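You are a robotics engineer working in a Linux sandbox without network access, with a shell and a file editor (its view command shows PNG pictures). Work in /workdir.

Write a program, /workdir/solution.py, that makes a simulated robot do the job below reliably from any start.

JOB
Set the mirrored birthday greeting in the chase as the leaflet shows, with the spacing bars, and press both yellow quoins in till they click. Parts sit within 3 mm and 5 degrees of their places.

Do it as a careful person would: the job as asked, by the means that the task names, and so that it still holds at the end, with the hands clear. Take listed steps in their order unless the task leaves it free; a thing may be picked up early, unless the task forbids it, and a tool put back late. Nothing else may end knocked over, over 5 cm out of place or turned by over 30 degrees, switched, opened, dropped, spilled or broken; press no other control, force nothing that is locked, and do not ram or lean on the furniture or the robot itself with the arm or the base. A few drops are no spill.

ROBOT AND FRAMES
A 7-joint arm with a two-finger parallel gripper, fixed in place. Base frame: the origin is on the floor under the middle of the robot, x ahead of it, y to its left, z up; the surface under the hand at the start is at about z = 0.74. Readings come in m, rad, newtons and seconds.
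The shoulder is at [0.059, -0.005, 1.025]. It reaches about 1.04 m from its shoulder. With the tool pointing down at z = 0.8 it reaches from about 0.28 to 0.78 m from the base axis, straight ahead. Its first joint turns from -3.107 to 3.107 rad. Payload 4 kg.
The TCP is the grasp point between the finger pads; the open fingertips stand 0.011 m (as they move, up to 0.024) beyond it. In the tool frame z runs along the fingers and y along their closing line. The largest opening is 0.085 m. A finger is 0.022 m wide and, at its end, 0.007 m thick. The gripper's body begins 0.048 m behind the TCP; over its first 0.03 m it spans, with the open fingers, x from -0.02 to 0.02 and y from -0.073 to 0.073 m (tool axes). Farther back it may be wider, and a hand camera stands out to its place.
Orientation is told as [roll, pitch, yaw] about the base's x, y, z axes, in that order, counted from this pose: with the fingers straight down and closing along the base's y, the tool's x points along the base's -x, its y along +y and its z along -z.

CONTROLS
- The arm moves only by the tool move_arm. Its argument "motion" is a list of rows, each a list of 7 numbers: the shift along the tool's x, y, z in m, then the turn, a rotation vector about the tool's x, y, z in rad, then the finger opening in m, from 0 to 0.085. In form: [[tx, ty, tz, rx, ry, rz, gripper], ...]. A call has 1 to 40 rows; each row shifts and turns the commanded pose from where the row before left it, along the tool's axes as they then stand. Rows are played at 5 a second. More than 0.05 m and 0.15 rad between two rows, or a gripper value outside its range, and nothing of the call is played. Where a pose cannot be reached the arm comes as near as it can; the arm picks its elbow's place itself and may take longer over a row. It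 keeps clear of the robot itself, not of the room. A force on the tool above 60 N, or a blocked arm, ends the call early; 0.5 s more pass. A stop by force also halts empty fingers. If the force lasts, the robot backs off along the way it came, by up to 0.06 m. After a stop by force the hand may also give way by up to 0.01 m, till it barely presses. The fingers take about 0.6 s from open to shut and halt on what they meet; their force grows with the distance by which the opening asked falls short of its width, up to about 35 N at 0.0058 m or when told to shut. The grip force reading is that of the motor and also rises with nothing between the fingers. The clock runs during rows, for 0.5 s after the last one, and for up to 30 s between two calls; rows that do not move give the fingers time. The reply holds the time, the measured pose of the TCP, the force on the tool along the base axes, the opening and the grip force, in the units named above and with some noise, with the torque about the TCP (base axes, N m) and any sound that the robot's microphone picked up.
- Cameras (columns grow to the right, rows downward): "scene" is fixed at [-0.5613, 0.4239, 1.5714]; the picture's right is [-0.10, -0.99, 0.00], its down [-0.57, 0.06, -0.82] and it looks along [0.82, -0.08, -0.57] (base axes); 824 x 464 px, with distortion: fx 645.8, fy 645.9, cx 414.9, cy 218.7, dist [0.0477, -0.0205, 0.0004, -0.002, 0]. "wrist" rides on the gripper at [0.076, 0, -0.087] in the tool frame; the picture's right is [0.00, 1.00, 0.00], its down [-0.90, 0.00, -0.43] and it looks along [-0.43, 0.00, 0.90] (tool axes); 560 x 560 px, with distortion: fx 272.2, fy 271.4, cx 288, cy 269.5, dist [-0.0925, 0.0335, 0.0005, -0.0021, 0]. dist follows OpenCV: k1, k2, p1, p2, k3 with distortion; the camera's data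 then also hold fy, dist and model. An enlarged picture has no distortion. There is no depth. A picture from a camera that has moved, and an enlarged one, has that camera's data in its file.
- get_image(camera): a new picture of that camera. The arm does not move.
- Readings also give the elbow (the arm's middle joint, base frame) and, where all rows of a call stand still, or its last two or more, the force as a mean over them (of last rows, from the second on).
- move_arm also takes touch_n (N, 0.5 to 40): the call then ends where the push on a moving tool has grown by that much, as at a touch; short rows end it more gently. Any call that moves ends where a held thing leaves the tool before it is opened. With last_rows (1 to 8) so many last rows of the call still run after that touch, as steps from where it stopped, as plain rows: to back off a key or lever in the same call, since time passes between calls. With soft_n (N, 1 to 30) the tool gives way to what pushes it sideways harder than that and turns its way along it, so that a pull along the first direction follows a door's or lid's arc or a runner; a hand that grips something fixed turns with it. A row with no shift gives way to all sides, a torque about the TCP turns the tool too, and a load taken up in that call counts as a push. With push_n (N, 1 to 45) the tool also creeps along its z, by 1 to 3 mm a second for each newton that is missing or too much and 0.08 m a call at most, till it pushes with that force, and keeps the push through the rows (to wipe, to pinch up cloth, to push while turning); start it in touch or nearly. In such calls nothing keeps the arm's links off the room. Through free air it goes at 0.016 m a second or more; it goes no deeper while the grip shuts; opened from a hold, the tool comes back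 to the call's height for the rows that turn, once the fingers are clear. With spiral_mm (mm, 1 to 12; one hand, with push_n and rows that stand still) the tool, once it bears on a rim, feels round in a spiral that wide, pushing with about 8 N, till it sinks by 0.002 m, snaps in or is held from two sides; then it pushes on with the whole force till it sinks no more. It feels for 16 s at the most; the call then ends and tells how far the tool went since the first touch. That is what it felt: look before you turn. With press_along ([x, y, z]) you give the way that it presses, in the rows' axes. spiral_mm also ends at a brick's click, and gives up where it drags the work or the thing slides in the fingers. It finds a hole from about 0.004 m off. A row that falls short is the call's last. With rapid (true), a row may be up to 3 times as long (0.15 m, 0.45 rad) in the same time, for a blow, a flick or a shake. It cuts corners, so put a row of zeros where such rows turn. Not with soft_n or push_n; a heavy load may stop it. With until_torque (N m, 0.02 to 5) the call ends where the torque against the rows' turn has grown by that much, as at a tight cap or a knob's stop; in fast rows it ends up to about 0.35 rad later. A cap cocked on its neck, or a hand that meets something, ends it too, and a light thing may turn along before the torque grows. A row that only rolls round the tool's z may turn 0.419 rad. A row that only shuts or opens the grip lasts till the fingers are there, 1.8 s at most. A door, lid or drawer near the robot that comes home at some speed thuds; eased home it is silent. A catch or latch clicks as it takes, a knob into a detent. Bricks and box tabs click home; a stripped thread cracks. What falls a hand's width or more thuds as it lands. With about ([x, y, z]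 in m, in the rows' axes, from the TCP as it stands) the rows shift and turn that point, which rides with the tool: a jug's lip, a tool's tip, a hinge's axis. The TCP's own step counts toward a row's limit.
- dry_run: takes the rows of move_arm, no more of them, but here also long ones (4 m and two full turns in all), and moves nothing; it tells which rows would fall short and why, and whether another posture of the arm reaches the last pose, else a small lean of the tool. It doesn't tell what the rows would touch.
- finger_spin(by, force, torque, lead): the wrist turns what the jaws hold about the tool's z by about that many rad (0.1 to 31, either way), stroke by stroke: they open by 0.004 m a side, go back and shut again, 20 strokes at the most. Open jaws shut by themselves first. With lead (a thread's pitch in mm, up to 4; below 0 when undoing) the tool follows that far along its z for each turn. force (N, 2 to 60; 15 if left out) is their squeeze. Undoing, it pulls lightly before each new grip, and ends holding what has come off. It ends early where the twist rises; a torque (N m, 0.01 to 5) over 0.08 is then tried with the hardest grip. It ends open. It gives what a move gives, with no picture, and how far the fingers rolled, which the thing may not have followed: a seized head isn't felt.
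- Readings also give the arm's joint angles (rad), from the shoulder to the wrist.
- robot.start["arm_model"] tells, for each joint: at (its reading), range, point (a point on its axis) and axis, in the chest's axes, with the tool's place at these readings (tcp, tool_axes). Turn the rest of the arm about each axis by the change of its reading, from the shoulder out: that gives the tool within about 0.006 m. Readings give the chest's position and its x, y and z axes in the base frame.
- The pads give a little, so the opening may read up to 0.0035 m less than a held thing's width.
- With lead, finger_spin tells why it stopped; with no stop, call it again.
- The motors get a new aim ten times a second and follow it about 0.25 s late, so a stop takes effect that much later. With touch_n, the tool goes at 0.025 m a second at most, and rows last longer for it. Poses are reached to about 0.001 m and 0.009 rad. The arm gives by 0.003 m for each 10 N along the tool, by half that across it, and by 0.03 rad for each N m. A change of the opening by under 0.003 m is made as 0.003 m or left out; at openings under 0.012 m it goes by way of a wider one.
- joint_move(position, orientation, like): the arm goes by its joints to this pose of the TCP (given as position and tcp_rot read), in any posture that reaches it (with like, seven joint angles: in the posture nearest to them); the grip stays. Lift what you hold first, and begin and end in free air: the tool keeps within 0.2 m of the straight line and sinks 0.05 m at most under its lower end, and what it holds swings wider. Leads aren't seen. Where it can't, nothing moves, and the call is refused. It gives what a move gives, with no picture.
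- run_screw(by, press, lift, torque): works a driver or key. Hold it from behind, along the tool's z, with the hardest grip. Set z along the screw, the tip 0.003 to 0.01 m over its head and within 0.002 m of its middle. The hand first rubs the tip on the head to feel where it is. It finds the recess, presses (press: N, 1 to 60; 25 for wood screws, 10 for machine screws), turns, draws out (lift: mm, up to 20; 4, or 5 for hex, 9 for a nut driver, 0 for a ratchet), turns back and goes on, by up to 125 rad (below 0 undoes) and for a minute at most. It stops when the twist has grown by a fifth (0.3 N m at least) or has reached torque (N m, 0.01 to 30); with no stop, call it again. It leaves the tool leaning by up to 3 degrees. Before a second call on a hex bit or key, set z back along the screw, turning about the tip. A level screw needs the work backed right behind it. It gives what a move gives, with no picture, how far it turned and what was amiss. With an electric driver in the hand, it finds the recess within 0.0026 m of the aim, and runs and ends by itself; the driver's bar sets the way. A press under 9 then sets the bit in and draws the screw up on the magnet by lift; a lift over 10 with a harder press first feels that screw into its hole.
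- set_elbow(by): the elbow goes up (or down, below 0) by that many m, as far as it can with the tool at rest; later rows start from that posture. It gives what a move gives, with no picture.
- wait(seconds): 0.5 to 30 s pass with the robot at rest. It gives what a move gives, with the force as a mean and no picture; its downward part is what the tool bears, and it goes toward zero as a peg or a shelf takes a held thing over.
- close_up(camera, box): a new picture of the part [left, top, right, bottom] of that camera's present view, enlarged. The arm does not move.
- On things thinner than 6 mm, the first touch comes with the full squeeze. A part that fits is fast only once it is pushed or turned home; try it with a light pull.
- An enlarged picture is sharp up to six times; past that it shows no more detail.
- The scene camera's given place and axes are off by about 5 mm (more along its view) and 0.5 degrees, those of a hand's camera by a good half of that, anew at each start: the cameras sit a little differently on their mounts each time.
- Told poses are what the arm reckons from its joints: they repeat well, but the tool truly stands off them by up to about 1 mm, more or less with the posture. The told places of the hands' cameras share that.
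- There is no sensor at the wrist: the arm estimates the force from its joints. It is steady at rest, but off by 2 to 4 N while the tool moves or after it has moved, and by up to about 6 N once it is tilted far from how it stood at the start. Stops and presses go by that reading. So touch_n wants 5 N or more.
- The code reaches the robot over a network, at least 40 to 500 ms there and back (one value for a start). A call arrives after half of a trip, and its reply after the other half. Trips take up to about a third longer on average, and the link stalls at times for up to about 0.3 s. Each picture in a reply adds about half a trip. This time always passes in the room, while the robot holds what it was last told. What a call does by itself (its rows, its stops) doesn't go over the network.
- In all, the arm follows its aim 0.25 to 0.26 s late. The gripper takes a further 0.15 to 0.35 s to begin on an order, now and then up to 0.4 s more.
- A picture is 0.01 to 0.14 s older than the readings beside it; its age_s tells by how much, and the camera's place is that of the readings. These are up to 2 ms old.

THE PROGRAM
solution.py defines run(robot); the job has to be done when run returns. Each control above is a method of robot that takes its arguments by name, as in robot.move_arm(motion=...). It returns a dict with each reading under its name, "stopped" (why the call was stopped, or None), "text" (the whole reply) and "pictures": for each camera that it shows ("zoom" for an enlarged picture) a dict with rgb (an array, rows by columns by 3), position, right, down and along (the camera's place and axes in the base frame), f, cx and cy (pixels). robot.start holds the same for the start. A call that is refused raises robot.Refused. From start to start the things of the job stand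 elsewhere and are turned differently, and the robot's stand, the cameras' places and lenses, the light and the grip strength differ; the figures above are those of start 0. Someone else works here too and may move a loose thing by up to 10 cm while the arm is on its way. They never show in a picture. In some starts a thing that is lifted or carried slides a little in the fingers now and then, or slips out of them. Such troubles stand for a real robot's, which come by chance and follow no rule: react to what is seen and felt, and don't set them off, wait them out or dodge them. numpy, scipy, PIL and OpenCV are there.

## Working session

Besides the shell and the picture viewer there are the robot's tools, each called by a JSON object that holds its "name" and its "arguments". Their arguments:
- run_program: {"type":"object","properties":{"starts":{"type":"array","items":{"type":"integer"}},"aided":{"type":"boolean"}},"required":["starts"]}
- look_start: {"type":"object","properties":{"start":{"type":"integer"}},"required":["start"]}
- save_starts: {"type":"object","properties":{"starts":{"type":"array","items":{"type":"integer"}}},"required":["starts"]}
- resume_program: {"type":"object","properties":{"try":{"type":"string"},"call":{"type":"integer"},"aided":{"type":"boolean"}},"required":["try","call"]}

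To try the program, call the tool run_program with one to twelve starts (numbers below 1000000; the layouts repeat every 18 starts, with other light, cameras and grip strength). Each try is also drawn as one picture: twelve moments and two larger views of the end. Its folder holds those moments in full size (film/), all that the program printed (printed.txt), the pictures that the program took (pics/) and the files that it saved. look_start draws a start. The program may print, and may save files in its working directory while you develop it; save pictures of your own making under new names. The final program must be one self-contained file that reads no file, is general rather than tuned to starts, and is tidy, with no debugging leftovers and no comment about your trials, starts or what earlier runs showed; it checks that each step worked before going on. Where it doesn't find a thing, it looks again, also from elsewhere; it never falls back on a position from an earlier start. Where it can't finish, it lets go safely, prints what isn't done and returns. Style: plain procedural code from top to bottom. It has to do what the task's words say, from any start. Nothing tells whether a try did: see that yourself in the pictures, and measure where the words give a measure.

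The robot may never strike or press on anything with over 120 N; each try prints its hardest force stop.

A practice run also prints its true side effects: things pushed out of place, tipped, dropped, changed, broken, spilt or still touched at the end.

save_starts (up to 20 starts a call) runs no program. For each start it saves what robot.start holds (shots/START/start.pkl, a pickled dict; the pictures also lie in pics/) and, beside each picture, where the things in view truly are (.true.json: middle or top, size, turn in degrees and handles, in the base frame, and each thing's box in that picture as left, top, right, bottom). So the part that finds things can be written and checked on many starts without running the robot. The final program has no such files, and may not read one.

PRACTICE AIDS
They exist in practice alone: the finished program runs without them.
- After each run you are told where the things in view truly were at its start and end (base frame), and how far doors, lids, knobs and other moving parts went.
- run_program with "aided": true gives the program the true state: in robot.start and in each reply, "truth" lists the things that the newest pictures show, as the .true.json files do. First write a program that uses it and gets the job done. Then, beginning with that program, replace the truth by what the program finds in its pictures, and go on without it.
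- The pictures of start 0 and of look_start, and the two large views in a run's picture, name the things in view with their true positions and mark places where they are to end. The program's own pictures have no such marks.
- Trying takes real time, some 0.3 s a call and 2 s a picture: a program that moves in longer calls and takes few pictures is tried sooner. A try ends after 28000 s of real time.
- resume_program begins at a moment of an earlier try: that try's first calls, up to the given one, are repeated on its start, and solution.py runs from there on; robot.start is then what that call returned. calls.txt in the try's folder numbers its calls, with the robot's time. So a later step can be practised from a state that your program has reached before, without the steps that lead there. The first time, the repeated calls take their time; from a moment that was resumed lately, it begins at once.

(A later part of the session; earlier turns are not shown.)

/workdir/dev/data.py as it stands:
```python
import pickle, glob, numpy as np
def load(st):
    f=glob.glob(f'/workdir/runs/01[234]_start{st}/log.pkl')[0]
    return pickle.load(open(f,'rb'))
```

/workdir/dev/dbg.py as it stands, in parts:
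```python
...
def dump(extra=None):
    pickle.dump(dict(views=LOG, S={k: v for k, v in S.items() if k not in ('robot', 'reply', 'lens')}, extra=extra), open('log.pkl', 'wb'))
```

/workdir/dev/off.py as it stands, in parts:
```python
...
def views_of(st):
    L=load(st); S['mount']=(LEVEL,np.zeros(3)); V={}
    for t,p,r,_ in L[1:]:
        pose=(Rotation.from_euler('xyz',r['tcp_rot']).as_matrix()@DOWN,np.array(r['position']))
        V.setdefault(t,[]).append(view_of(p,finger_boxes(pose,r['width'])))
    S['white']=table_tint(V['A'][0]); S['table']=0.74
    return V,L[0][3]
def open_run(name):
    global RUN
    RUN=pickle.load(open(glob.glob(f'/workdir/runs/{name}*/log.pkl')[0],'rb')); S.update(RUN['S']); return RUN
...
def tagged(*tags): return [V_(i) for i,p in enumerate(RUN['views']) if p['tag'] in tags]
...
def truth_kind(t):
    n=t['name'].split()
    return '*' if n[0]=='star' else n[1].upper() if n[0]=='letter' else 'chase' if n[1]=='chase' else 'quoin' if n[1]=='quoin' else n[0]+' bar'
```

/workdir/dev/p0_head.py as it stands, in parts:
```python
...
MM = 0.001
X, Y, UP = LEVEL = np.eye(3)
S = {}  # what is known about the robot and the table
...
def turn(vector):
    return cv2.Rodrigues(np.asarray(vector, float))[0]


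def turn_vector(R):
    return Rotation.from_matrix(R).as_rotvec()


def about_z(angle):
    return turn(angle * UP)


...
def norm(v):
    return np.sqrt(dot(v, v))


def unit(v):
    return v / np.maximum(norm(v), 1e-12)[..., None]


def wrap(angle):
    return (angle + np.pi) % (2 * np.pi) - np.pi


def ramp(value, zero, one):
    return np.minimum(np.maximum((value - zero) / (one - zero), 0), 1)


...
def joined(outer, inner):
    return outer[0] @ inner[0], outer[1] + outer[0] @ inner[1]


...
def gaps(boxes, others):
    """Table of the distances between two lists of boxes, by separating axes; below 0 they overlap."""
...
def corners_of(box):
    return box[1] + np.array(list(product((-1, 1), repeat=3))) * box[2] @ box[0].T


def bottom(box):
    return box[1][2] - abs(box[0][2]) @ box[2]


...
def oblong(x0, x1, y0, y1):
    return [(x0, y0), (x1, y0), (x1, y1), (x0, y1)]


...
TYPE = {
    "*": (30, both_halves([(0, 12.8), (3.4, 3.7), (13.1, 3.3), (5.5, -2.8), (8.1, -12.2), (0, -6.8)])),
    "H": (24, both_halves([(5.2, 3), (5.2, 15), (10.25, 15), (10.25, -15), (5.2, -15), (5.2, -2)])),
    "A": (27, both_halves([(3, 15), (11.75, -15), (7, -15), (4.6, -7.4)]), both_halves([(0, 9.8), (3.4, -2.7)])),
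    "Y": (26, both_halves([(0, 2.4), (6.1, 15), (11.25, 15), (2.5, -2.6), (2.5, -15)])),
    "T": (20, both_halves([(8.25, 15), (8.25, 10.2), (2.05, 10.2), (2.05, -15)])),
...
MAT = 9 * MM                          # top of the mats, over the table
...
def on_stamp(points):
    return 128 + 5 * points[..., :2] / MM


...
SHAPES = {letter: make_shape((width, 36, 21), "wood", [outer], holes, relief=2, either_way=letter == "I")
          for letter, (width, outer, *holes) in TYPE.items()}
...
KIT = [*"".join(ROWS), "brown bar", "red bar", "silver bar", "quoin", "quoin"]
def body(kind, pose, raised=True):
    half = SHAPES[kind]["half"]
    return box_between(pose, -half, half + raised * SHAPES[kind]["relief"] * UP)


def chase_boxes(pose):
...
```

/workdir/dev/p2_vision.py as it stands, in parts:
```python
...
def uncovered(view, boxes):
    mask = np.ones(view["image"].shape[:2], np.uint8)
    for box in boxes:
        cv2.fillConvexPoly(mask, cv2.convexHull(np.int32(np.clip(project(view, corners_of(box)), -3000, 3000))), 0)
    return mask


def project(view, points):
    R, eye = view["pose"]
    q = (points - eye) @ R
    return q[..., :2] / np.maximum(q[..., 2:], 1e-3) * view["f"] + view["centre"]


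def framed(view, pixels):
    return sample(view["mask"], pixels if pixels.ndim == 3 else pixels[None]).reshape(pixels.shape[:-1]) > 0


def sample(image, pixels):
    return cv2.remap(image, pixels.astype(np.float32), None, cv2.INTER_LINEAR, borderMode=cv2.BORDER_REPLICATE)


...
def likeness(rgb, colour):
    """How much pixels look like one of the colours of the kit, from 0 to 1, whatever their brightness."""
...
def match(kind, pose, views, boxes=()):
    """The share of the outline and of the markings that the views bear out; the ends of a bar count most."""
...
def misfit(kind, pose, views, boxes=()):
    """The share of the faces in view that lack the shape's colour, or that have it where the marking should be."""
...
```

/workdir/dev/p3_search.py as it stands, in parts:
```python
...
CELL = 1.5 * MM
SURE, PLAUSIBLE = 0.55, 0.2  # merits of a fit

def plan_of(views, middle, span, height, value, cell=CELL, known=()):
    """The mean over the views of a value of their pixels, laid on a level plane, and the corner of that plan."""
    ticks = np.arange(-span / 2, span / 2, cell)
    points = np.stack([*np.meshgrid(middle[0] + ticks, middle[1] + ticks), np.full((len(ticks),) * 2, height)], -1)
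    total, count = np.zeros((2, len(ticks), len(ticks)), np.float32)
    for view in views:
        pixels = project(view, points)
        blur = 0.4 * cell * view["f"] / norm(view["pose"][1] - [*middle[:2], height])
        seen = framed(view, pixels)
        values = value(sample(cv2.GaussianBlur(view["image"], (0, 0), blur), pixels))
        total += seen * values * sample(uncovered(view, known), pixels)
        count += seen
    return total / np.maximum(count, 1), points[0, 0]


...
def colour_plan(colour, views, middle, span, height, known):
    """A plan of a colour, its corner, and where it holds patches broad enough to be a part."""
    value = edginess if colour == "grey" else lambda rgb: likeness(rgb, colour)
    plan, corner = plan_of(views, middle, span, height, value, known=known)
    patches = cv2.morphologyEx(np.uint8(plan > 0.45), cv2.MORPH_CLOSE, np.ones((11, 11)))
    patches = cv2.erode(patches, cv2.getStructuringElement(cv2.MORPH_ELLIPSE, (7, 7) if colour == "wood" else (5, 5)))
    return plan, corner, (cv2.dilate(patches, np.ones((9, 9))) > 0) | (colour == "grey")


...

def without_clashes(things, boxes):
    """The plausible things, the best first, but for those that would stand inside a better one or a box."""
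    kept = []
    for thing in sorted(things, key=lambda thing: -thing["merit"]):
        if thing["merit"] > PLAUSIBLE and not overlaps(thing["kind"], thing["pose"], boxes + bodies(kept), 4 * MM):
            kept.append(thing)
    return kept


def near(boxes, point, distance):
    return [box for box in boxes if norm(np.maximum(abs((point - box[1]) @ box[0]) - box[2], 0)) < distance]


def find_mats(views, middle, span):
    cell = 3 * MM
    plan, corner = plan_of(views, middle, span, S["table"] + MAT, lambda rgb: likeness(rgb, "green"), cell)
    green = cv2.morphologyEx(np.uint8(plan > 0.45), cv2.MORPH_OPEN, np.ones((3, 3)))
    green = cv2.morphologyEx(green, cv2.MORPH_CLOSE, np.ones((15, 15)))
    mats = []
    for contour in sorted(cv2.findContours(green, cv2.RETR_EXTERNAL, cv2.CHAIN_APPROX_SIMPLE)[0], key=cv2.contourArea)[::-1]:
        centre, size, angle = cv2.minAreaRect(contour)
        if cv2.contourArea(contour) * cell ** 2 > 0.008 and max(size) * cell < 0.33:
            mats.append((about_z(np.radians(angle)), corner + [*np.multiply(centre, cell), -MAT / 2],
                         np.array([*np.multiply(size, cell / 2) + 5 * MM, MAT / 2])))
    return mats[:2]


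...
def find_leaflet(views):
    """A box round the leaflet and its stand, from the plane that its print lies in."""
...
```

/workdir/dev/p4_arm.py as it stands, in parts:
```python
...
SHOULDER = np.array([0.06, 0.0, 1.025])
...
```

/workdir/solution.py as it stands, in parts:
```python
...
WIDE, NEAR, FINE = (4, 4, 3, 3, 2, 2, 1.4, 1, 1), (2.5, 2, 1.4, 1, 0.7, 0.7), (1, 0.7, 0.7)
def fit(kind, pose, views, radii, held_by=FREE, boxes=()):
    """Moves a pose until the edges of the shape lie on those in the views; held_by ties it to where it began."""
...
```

View /workdir/v/a.png

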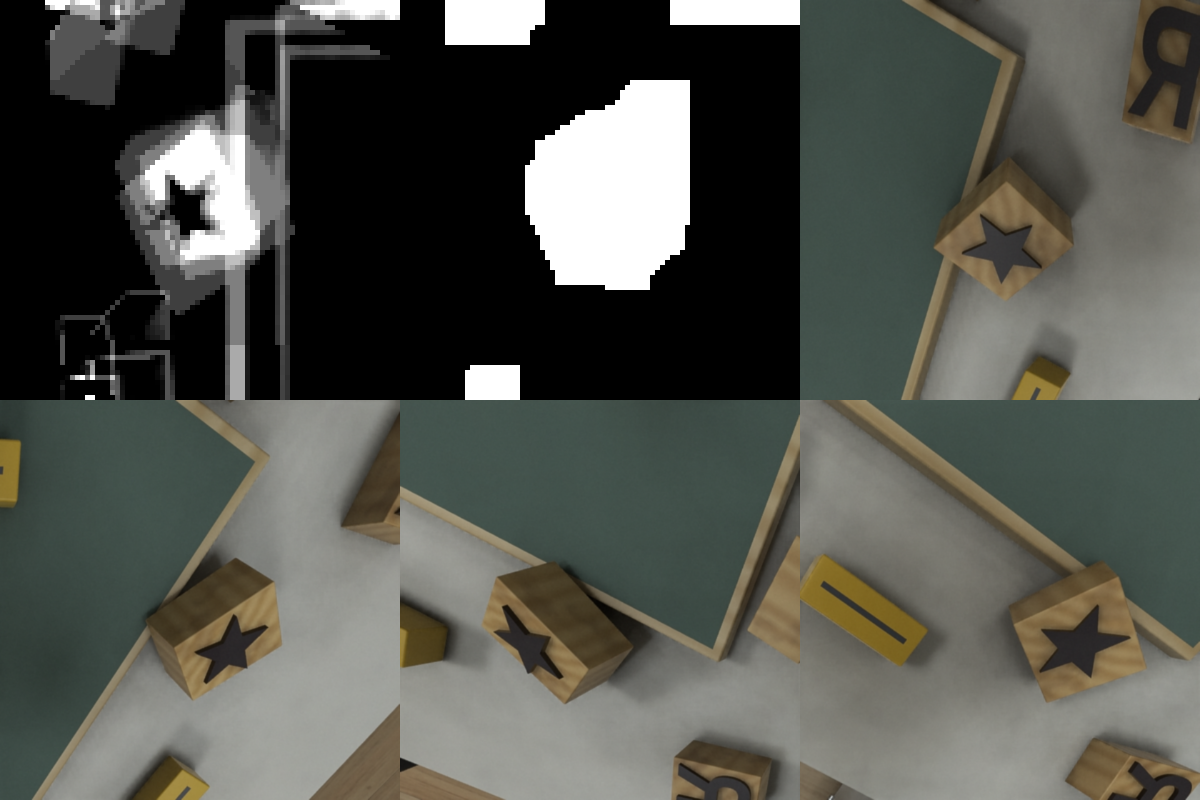

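```bash
cd /workdir/dev; python3 - <<'EOF'
s=open('p3_search.py').read()
tail=s[s.index('def without_clashes'):]
head=s[:s.index('def plan_of')]
new='''def colour_map(view, colour, known):
    """How much each pixel has a colour, and which pixels are neither fingers nor one of the known boxes."""
    blur = 0.6 * MM * view["f"] / (view["pose"][1][2] - S["table"])
    image = cv2.GaussianBlur(view["image"], (0, 0), blur)
    if colour == "grey":
        slopes = np.gradient(np.log(image + 10), axis=(0, 1))
        value = ramp(norm(np.hypot(*slopes)) * blur, 0.008, 0.07)
    else:
        value = ramp(likeness(image, colour), 0.05, 0.7)
    return value, view["mask"] * uncovered(view, known)


def level_grid(middle, count, cell, height):
    ticks = (np.arange(count) - (count - 1) / 2) * cell
    return np.stack([*np.meshgrid(middle[0] + ticks, middle[1] + ticks), np.full((count, count), height)], -1)


def plan_of(views, maps, grid):
    """The mean of the views' colour maps at the points of a grid, where more than one view holds them."""
    total, count = np.zeros((2, *grid.shape[:2]), np.float32)
    for view, (value, unknown) in zip(views, maps):
        pixels = project(view, grid)
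        total += sample(value * unknown, pixels) * framed(view, pixels)
        count += framed(view, pixels)
    return total / np.maximum(count, 1) * (count >= min(2, len(views)))


def peaks(answer, least, width):
    return list(zip(*np.nonzero((answer > least) & (answer == cv2.dilate(answer, np.ones((width, width)))))))


def template(kind, R):
    """Weights that answer to the top of a level shape in a plan of its colour (of edges, if it is grey)."""
    half, drawn = SHAPES[kind]["half"][:2], SHAPES[kind]["drawn"]
    reach = np.ceil(abs(R[:2, :2]) @ half / CELL).astype(int) + 4

    def mask(polygons, width=0):
        canvas = np.zeros(2 * reach[::-1] + 1, np.uint8)
        corners = [np.int32((polygon @ R[:2, :2].T / CELL + reach) * 16) for polygon in polygons]
        if width:
            cv2.polylines(canvas, corners, True, 1, width, shift=4)
        else:
            cv2.fillPoly(canvas, corners, 1, shift=4)
        return np.float32(canvas / canvas.sum())

    def grown(length):
        return [oblong(-1, 1, -1, 1) * (half + length)]

    if SHAPES[kind]["colour"] == "grey":
        return 1.2 * (mask(grown(0) + drawn, 1) - mask(grown(-4 * MM) + grown(5 * MM), 1))
    return mask(grown(-CELL)) - 0.8 * mask(grown(4.5 * MM), 2)


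def level_poses(kind, views, maps, middle, span, levels):
    """Rough poses of a bar or the chase in a square, the likeliest first."""
    half, found, kept = SHAPES[kind]["half"], [], []
    grids = [level_grid(middle, int(span / CELL), CELL, level + 2 * half[2]) for level in levels]
    plans = [(grid, plan) for grid in grids for plan in [plan_of(views, maps, grid)] if plan.sum() > 100]
    for angle in np.arange(0, np.pi, 4.5 * MM / norm(half)) if plans else ():
        weights = template(kind, about_z(angle))
        for grid, plan in plans:
            answer = cv2.filter2D(plan, -1, weights, borderType=cv2.BORDER_CONSTANT)
            found += [(answer[at], angle, grid[at] - half[2] * UP) for at in peaks(answer, 0.25, 15)]
    for _, angle, centre in sorted(found, key=lambda guess: -guess[0]):
        if len(kept) < 5 and not any(norm(centre - other) < 8 * MM and abs(angle - its) < 0.15 for its, other in kept):
            kept.append((angle, centre))
    return [(about_z(angle + spin), centre) for angle, centre in kept for spin in (0, np.pi)[:1 + (kind == "chase")]]


def patches_of(views, maps, middle, span):
    """The middles of patches of a colour that have the size of a block, the strongest first."""
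    grid = level_grid(middle, int(span / CELL), CELL, S["table"] + 0.02)
    plan = cv2.morphologyEx(plan_of(views, maps, grid), cv2.MORPH_CLOSE, np.ones((9, 9)))
    broad = cv2.morphologyEx(cv2.GaussianBlur(plan, (0, 0), 4), cv2.MORPH_OPEN, np.ones((37, 37)))
    answer = cv2.GaussianBlur(cv2.morphologyEx(plan - broad, cv2.MORPH_OPEN, np.ones((5, 5))), (0, 0), 4)
    return [grid[at] for at in sorted(peaks(answer, 0.4, 13), key=lambda at: -answer[at])]


@lru_cache(maxsize=None)
def ways_to_lie(kind):
    """Turns in which a small part may lie, level or leaning; its unmarked spots so turned; their faces and areas."""
    shape, compass = SHAPES[kind], [about_z(step * np.pi / 12) for step in range(24)]
    leans = [LEVEL] + [turn(0.42 * about_z(step * np.pi / 3)[0]) for step in range(6)]
    turns = np.array([lean @ R for lean in leans for R in compass]
                     + [R @ turn(axis * np.pi) for axis in (X / 2, Y / 2, X) for R in compass], np.float32)
    area = np.prod(shape["half"]) / (abs(shape["normals"]) @ shape["half"]) / (shape["normals"] @ shape["normals"].T > 0).sum(0)
    plain = (shape["normals"][:, 2] < 1) | (sample(shape["stamp"], on_stamp(shape["spots"][None]))[0] < 0.4)
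    return turns, turns @ np.float32(shape["spots"][plain].T), np.float32(shape["normals"][plain].T * area[plain])


def small_poses(kinds, views, maps, middle, highest):
    """Rough kinds and poses of a small part near a point: those that explain most of its colour in the views."""
    cell, size, play = 2.5 * MM, 24, 9
    heights = np.arange(S["table"] + 7 * MM, highest + 0.02, 3.5 * MM)
    gains = dict.fromkeys(kinds, 0)
    for view, (value, unknown) in zip(views, maps):
        ray, gain = np.float32(unit(view["pose"][1] - middle)), (2 * value - 1) * unknown
        plans = np.array([sample(gain, project(view, level_grid(middle, size + play - 1, cell, z))) for z in heights])
        windows = np.lib.stride_tricks.sliding_window_view(plans, (size, size), (1, 2)).reshape(-1, size * size)
        for kind in gains:
            turns, spots, faces = ways_to_lie(kind)
            at = np.clip((spots[:, :2] - spots[:, 2:] * (ray[:2] / ray[2])[:, None]) / cell + size / 2, 0, size - 1).astype(int)
            index = (np.arange(len(turns))[:, None] * size + at[:, 1]) * size + at[:, 0]
            shown = np.bincount(index.ravel(), np.maximum(ray @ turns @ faces, 0).ravel(), len(turns) * size * size)
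            gains[kind] = gains[kind] + np.float32(shown.reshape(len(turns), -1)) @ windows.T
    centres = np.array([level_grid(middle, play, cell, z) for z in heights]).reshape(-1, 3)
    found = []
    for kind, gain in gains.items():
        turns = ways_to_lie(kind)[0]
        foot = centres[:, 2] - (abs(turns[:, 2]) @ SHAPES[kind]["half"])[:, None]
        gain = gain * (foot > S["table"] - 3 * MM) * (foot < highest + 3 * MM)
        for group in (turns[:, 2, 2] > 0.95, abs(turns[:, 2, 2] - 0.9) < 0.05, turns[:, 2, 2] < 0.5):
            i, j = np.unravel_index(np.argmax(gain * group[:, None]), gain.shape)
            found.append((gain[i, j], kind, (turn(turn_vector(turns[i])), centres[j])))
    return [guess[1:] for guess in sorted(found, key=lambda guess: -guess[0])[:5]]


def is_upright(kind, R):
    return max(R[2] @ twin[:, 2] for twin in SHAPES[kind]["same"]) > 0.72


def in_view(kind, pose, views):
    """The share of a thing's corners that at least two of the views frame."""
    corners = corners_of(body(kind, pose))
    return (sum(framed(view, project(view, corners)) for view in views) >= min(2, len(views))).mean()


def appraised(kind, pose, views, radii, boxes):
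    """A thing fitted to the views, with its merit from 0 to 1; lying the right way up is the likelier case."""
    boxes = near(boxes, pose[1], SHAPES[kind]["half"].max() + 0.03)
    pose = fit(kind, pose, views, radii, boxes=boxes)
    merit = match(kind, pose, views, boxes) * (kind == "chase" or ramp(misfit(kind, pose, views, boxes), 0.55, 0.0))
    merit *= 1.0 if is_upright(kind, pose[0]) else 0.93 if pose[0][2, 2] > -0.7 else 0.85
    merit *= ramp(bottom(body(kind, pose)) - S["table"], -0.012, -0.005) * ramp(in_view(kind, pose, views), 0.2, 0.7)
    return {"kind": kind, "pose": pose, "merit": merit}


def is_sure(thing):
    """A bare or narrow face also fits a part of a larger block, so it has to fit better to convince."""
    plain = thing["kind"] == "I" or not is_upright(thing["kind"], thing["pose"][0])
    return thing["merit"] > SURE + 0.1 * plain


def best_of(things):
    return max(things, key=lambda thing: thing["merit"])


def reconsidered(thing, kinds, views, boxes):
    """The best reading of a box that was found: of all the kinds, and their turns, that would about fill it."""
    (R, centre), shape = thing["pose"], SHAPES[thing["kind"]]
    close, readings = near(boxes, centre, shape["half"].max() + 0.03), []
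    for kind in sorted({thing["kind"], *kinds}):
        for Q in SHAPES[kind]["turns"]:
            change = abs(Q) @ SHAPES[kind]["half"] - shape["half"]
            if SHAPES[kind]["colour"] == shape["colour"] and abs(change).max() < 2.8 * MM:
                readings.append((misfit(kind, (R @ Q, centre), views, close) + 10 * norm(change), kind, R @ Q))
    readings.sort(key=lambda reading: reading[0])
    return best_of([thing] + [appraised(kind, (Q, centre), views, NEAR, boxes) for _, kind, Q in readings[:4]])


def identified(guesses, kinds, views, boxes):
    """The best thing that comes of some rough kinds and poses."""
    things = []
    for kind, pose in guesses:
        things.append(appraised(kind, pose, views, WIDE, boxes))
        if is_sure(things[-1]) and kind != "chase":
            break
    thing = best_of(things)
    return reconsidered(thing, kinds, views, boxes) if thing["merit"] > 0.1 else thing


def bodies(things):
    return [body(thing["kind"], thing["pose"]) for thing in things]


def overlaps(kind, pose, boxes, depth=3 * MM):
    return bool(boxes) and gaps([body(kind, pose, False)], boxes).min() < -depth


def search(kinds, views, middle, span, levels, fixtures, known):
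    """Things of these kinds in a square, apart from the known ones; fixtures and known things are boxes."""
    found = []
    for colour in ("red", "brown", "yellow", "wood", "grey"):
        wanted, tried = sorted({kind for kind in kinds if SHAPES[kind]["colour"] == colour}), []
        for _ in range(2 if colour in ("wood", "yellow") else 1) if wanted else ():
            maps = [colour_map(view, colour, known + bodies(filter(is_sure, found))) for view in views]
            if "bar" in wanted[0]:
                groups = [[(wanted[0], pose) for pose in level_poses(wanted[0], views, maps, middle, span, levels)]]
            else:
                points = [point for point in patches_of(views, maps, middle, span)
                          if not near(S["tall"], point, 5 * MM) and all(norm(point - other) > 0.01 for other in tried)]
                tried += points
                groups = (small_poses(wanted, views, maps, point, max(levels)) for point in points)
            for guesses in filter(None, groups):
                found.append(identified(guesses, wanted, views, fixtures + known + bodies(filter(is_sure, found))))
    return found


'''
tail=tail.replace('''    cell = 3 * MM
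    plan, corner = plan_of(views, middle, span, S["table"] + MAT, lambda rgb: likeness(rgb, "green"), cell)
''','''    cell = span / 400
    grid = level_grid(middle, 400, cell, S["table"] + MAT)
    plan = plan_of(views, [colour_map(view, "green", []) for view in views], grid)
''').replace('plan > 0.45','plan > 0.55').replace('np.ones((15, 15)))','np.ones((int(0.045 / cell),) * 2))').replace('corner + [*np.mul','grid[0, 0] + [*np.mul').replace('+ 5 * MM, MAT / 2','+ 4 * MM, MAT / 2')
open('p3_search.py','w').write(head+new+tail)
EOF
cat > t7.py <<'EOF'
exec(open('/workdir/dev/off.py').read())
open_run('015'); P=RUN['extra']['places']; ims=[]
S['mats']=[find_mats(tagged(t),m[1],.45)[0] for t,m in zip('AB',S['mats'])]; print([m[2]*2e3 for m in S['mats']])
for i,c in enumerate(P):
    vs=tagged(f'P{i}',f'P{i}x'); t0=time.time()
    F=without_clashes(search(KIT if 'bar' in c['kind'] else KIT[:15]+['quoin'],vs,c['pose'][1],.12 if 'bar' not in c['kind'] else .25,[.74,.749],chase_boxes(S['chase'])+S['mats'],[]),S['mats'])
    print(i,c['kind'],'%.1fs'%(time.time()-t0),[(t['kind'],round(float(t['merit']),2),round(float(misfit(t['kind'],t['pose'],vs)),2),round(float(t['pose'][0][2,2]),2),round(float(norm(t['pose'][1]-c['pose'][1]))*1e3)) for t in F])
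EOF
python3 t7.py
```

```text
[array([246.5 , 236.38,   9.  ]), array([246.5 , 236.38,   9.  ])]
0 brown bar 0.8s [('brown bar', 0.79, 0.0, 0.99, 1), ('silver bar', 0.55, 0.0, 1.0, 86)]
1 P 0.6s [('P', 0.74, 0.0, 0.01, 2)]
2 quoin 0.3s [('quoin', 0.88, 0.01, 1.0, 1)]
3 Y 0.6s [('D', 0.7, 0.02, -0.0, 2)]
4 red bar 1.0s [('red bar', 0.85, 0.02, 1.0, 1), ('silver bar', 0.57, 0.0, 0.99, 92)]
5 * 1.1s [('*', 0.78, 0.03, 0.9, 1), ('quoin', 0.47, 0.02, 1.0, 80), ('Y', 0.21, 0.19, 1.0, 81)]
6 R 0.5s [('R', 0.76, 0.02, 1.0, 2)]
7 quoin 0.5s [('quoin', 0.72, 0.05, 1.0, 1), ('I', 0.37, 0.09, 0.01, 72)]
8 silver bar 1.3s [('quoin', 0.89, 0.02, 1.0, 101), ('silver bar', 0.85, 0.0, 1.0, 1), ('red bar', 0.73, 0.05, 1.0, 92), ('brown bar', 0.63, 0.07, 0.99, 85), ('P', 0.28, 0.09, 0.96, 132), ('I', 0.21, 0.16, 0.97, 136)]
9 P 0.5s [('*', 0.89, 0.02, 1.0, 56), ('P', 0.88, 0.02, 1.0, 1)]
10 T 0.6s [('T', 0.89, 0.01, 1.0, 1), ('I', 0.72, 0.03, 1.0, 73), ('P', 0.39, 0.1, -0.01, 90)]
11 * 1.0s [('*', 0.94, 0.02, 1.0, 1), ('P', 0.87, 0.01, 1.0, 54), ('Y', 0.7, 0.03, 1.0, 72)]
12 Y 0.4s [('I', 0.86, 0.03, 1.0, 60), ('Y', 0.84, 0.03, 1.0, 1), ('R', 0.45, 0.03, -1.0, 69)]
13 Y 0.5s [('Y', 0.87, 0.02, 1.0, 1), ('A', 0.8, 0.03, 1.0, 61), ('A', 0.45, 0.03, 1.0, 81)]
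14 I 0.6s [('I', 0.86, 0.03, 1.0, 1), ('T', 0.78, 0.03, 1.0, 72), ('Y', 0.75, 0.01, 1.0, 61), ('Y', 0.49, 0.02, 1.0, 86)]
15 H 0.4s [('H', 0.87, 0.01, 1.0, 1), ('D', 0.38, 0.0, 0.14, 63)]
16 A 0.4s [('Y', 0.86, 0.03, 1.0, 60), ('A', 0.83, 0.03, 1.0, 1)]
17 A 0.4s [('A', 0.84, 0.02, 1.0, 1), ('I', 0.39, 0.11, 1.0, 76), ('P', 0.33, 0.0, 1.0, 80)]
18 B 0.2s [('B', 0.74, 0.03, 1.0, 1)]
19 H 0.3s [('H', 0.8, 0.01, 1.0, 1), ('I', 0.23, 0.03, -1.0, 74)]
20 P 0.2s []
```

```bash
cd /workdir/dev; cat > t3.py <<'EOF'
exec(open('/workdir/dev/off.py').read())
cal=pickle.load(open('cal.pkl','rb'))
from collections import Counter
for st in map(int,sys.argv[1:]):
    V,T=views_of(st); S['mount'],chase,mats=cal[st]
    for vs in V.values():
        for v in vs: v['pose']=joined(v['told'],S['mount'])
    S['tall']=[find_leaflet(V['M'])]
    mats=sorted(mats,key=lambda m:-m[1][1]); t0=time.time()
    mats=[find_mats(V[t],m[1],.45)[0] for m,t in zip(mats,'AB')]
    fx=chase_boxes(chase)+mats; C=[]
    for m,tag in zip(mats,'AB'): C+=search(KIT,V[tag],m[1],.56,[.74,.749],fx,[])
    things=without_clashes(C,fx+S['tall'])
    err=[]
    for t in T[1:]:
        k=truth_kind(t); x=min(things,key=lambda x:norm(x['pose'][1]-t['centre'])); R,c=x['pose']; d=(body(x['kind'],x['pose'])[1]-t['centre'])*1e3
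        tilt=np.degrees(np.arccos(np.clip(R[2,2],-1,1))); dy=np.degrees(wrap(np.arctan2(R[1,0],R[0,0])-np.radians(t['yaw'])))
        if k!=x['kind'] or norm(d)>3.5 or k in TYPE and (abs(tilt-t['tilt'])>5 or (abs(dy)>5 and t['tilt']<50 and k!='I')): err.append(f"{k}>{x['kind']} d{norm(d):.0f} t{tilt:.0f}/{t['tilt']} y{dy:.0f} m{x['merit']:.2f}")
    got=Counter(t['kind'] for t in things)
    print(st,'%.0fs'%(time.time()-t0),np.round(np.sort([m[2][:2] for m in mats]).ravel()*2e3),'miss',list((Counter(KIT)-got).elements()),'extra',list((got-Counter(KIT)).elements()),'low',' '.join(t['kind'][:3]+'%.2f'%t['merit'] for t in things[::-1][:4]),'|',err,
      'bars',[(t['kind'][:3],int(norm((t['pose'][1]-SHOULDER)[:2])*1e3),round(max(t['pose'][0][2]@w[:,2] for w in SHAPES[t['kind']]['same']),2).item()) for t in things if t['kind'] not in TYPE and (norm((t['pose'][1]-SHOULDER)[:2])>.71 or max(t['pose'][0][2]@w[:,2] for w in SHAPES[t['kind']]['same'])<.98)],flush=True)
    pickle.dump(dict(things=things,mats=mats,chase=chase,tall=S['tall']),open(f'/workdir/dev/old/things{st}.pkl','wb'))
EOF
export OMP_NUM_THREADS=1 OPENBLAS_NUM_THREADS=1; python3 t3.py 18 19 20 21 22 23 24 25 26 > /tmp/a.txt & python3 t3.py 27 28 29 30 31 32 33 34 35 > /tmp/b.txt; wait; cat /tmp/a.txt /tmp/b.txt
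```

```text
18 11s [237. 247. 237. 247.] miss ['P'] extra ['H', '*', '*', '*', 'D', 'R'] low *0.20 *0.21 D0.22 H0.22 | ['P>H d120 t177/19 y-137 m0.22'] bars [('sil', 721, 1.0), ('bro', 764, 1.0), ('quo', 694, -1.0), ('quo', 625, -1.0)]
19 11s [237. 248. 236. 247.] miss ['D', 'silver bar'] extra ['R', 'B'] low B0.22 quo0.38 H0.51 P0.62 | ['D>R d2 t91/90 y18 m0.71'] bars [('quo', 593, -0.94)]
20 11s [236. 246. 236. 246.] miss ['H', 'P', 'T'] extra ['R', 'D'] low R0.33 quo0.34 H0.39 I0.46 | ['*>* d2 t179/0 y179 m0.52', 'P>P d1 t86/0 y175 m0.55', 'P>silver bar d83 t2/0 y-65 m0.92', 'B>B d2 t177/0 y180 m0.49', 'T>D d3 t90/0 y82 m0.58', 'H>R d3 t89/90 y180 m0.74', 'Y>Y d3 t159/21 y0 m0.60'] bars [('quo', 645, -0.92), ('bro', 726, 0.99), ('quo', 444, -0.99)]
21 11s [238. 247. 237. 247.] miss ['H'] extra ['T'] low quo0.44 B0.47 H0.50 P0.51 | ['H>T d1 t91/0 y2 m0.67'] bars [('quo', 386, -1.0)]
22 11s [237. 247. 237. 247.] miss [] extra [] low quo0.39 P0.46 H0.50 Y0.59 | ['P>P d2 t8/0 y-0 m0.46', 'Y>Y d1 t153/24 y0 m0.59'] bars [('sil', 749, 1.0), ('bro', 852, 1.0), ('quo', 685, 0.07), ('quo', 549, -1.0)]
23 11s [237. 247. 236. 247.] miss ['R'] extra ['T', 'B'] low T0.26 B0.42 B0.49 *0.53 | ['B>B d4 t87/0 y72 m0.42', 'R>B d2 t151/25 y-178 m0.49', 'H>H d3 t1/0 y180 m0.53', 'Y>Y d4 t9/0 y-0 m0.55'] bars [('sil', 736, 1.0), ('red', 733, 1.0), ('bro', 802, 0.99), ('quo', 711, 0.1), ('quo', 638, -1.0)]
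24 11s [236. 246. 235. 247.] miss [] extra ['Y', '*'] low *0.27 Y0.31 quo0.33 P0.45 | ['Y>Y d2 t179/0 y0 m0.53'] bars [('red', 533, 0.02), ('quo', 590, -1.0), ('quo', 452, -1.0)]
25 13s [235. 245. 236. 246.] miss ['H', 'R'] extra ['Y', 'P'] low T0.28 P0.35 P0.38 P0.45 | ['H>H d2 t3/0 y179 m0.47', 'Y>Y d1 t178/0 y-180 m0.47', '*>* d2 t6/0 y-1 m0.48', 'B>Y d64 t178/0 y-159 m0.47', 'R>P d2 t4/0 y0 m0.35', 'T>Y d2 t91/0 y115 m0.48', 'H>B d2 t91/90 y75 m0.61'] bars [('red', 489, 0.01), ('quo', 536, -1.0)]
26 10s [237. 247. 236. 247.] miss ['Y', 'B'] extra ['T', 'D'] low T0.38 quo0.40 D0.47 Y0.55 | ['Y>Y d1 t179/0 y179 m0.55', '*>* d1 t160/21 y0 m0.58', 'B>T d1 t92/0 y-24 m0.38', 'Y>D d0 t179/0 y179 m0.47'] bars [('quo', 619, -0.95), ('quo', 499, -0.99)]
27 11s [236. 247. 236. 247.] miss ['P', 'B'] extra ['T'] low H0.51 T0.52 P0.53 quo0.54 | ['P>T d2 t91/90 y-22 m0.71', 'B>* d58 t1/23 y39 m0.70', 'T>T d2 t106/23 y-128 m0.52'] bars [('bro', 740, 1.0), ('quo', 653, -0.95), ('quo', 574, -0.98)]
28 11s [235. 247. 236. 245.] miss ['P', 'B'] extra ['T', 'I'] low quo0.37 I0.38 R0.39 H0.49 | ['*>* d3 t155/26 y179 m0.54', 'P>T d2 t89/90 y0 m0.67', 'B>I d6 t84/0 y-12 m0.38'] bars [('red', 475, 0.06), ('quo', 548, 0.11), ('quo', 400, -0.99)]
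29 12s [236. 246. 236. 246.] miss ['P', 'R'] extra ['T', 'I'] low I0.42 I0.43 T0.43 B0.45 | ['*>* d1 t178/0 y-0 m0.52', 'P>I d3 t170/0 y179 m0.43', '*>* d1 t179/0 y180 m0.57', 'B>H d2 t88/90 y119 m0.70', 'R>B d2 t89/0 y130 m0.45', 'H>T d4 t170/0 y180 m0.43', 'Y>Y d1 t177/0 y-179 m0.52'] bars [('sil', 853, 0.99), ('bro', 763, 1.0), ('quo', 662, 0.07), ('quo', 674, -1.0)]
30 10s [237. 247. 237. 247.] miss ['H'] extra ['T'] low T0.35 H0.48 R0.50 quo0.52 | ['H>T d1 t94/18 y78 m0.35'] bars [('quo', 679, -1.0), ('bro', 720, 1.0), ('quo', 583, -1.0)]
31 12s [237. 247. 237. 247.] miss ['B'] extra ['T', 'Y', 'A'] low A0.21 Y0.23 T0.25 quo0.41 | ['B>Y d10 t178/90 y-90 m0.23'] bars [('bro', 752, 1.0), ('quo', 634, -1.0), ('quo', 439, -1.0)]
32 11s [238. 248. 238. 247.] miss [] extra ['T'] low T0.20 P0.46 P0.57 quo0.57 | ['*>* d1 t5/0 y1 m0.58'] bars [('quo', 609, -1.0), ('quo', 559, -1.0)]
33 11s [236. 246. 235. 245.] miss ['P', 'P', 'Y', 'T'] extra ['D', 'D', 'I'] low quo0.26 quo0.29 I0.32 D0.36 | ['P>B d1 t178/0 y2 m0.45', 'P>I d3 t92/0 y-103 m0.32', '*>* d2 t178/0 y180 m0.44', 'B>D d2 t86/0 y-34 m0.36', 'T>D d54 t86/0 y32 m0.36', 'Y>D d4 t175/32 y0 m0.39'] bars [('red', 419, 0.0), ('quo', 465, -1.0), ('quo', 395, -1.0)]
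34 10s [237. 247. 238. 248.] miss [] extra [] low quo0.53 R0.57 bro0.60 T0.61 | [] bars [('quo', 701, -1.0), ('quo', 581, -1.0)]
35 10s [237. 247. 237. 247.] miss ['H', 'Y', 'B'] extra ['P', 'P', 'D'] low P0.33 A0.51 quo0.54 *0.56 | ['B>P d2 t89/90 y159 m0.68', 'R>R d2 t6/0 y1 m0.56', 'H>P d3 t76/0 y3 m0.33', 'A>A d2 t162/19 y180 m0.51', 'Y>D d1 t159/22 y-1 m0.59'] bars [('red', 716, 1.0), ('quo', 694, -1.0), ('bro', 818, 1.0), ('quo', 645, -1.0)]
```

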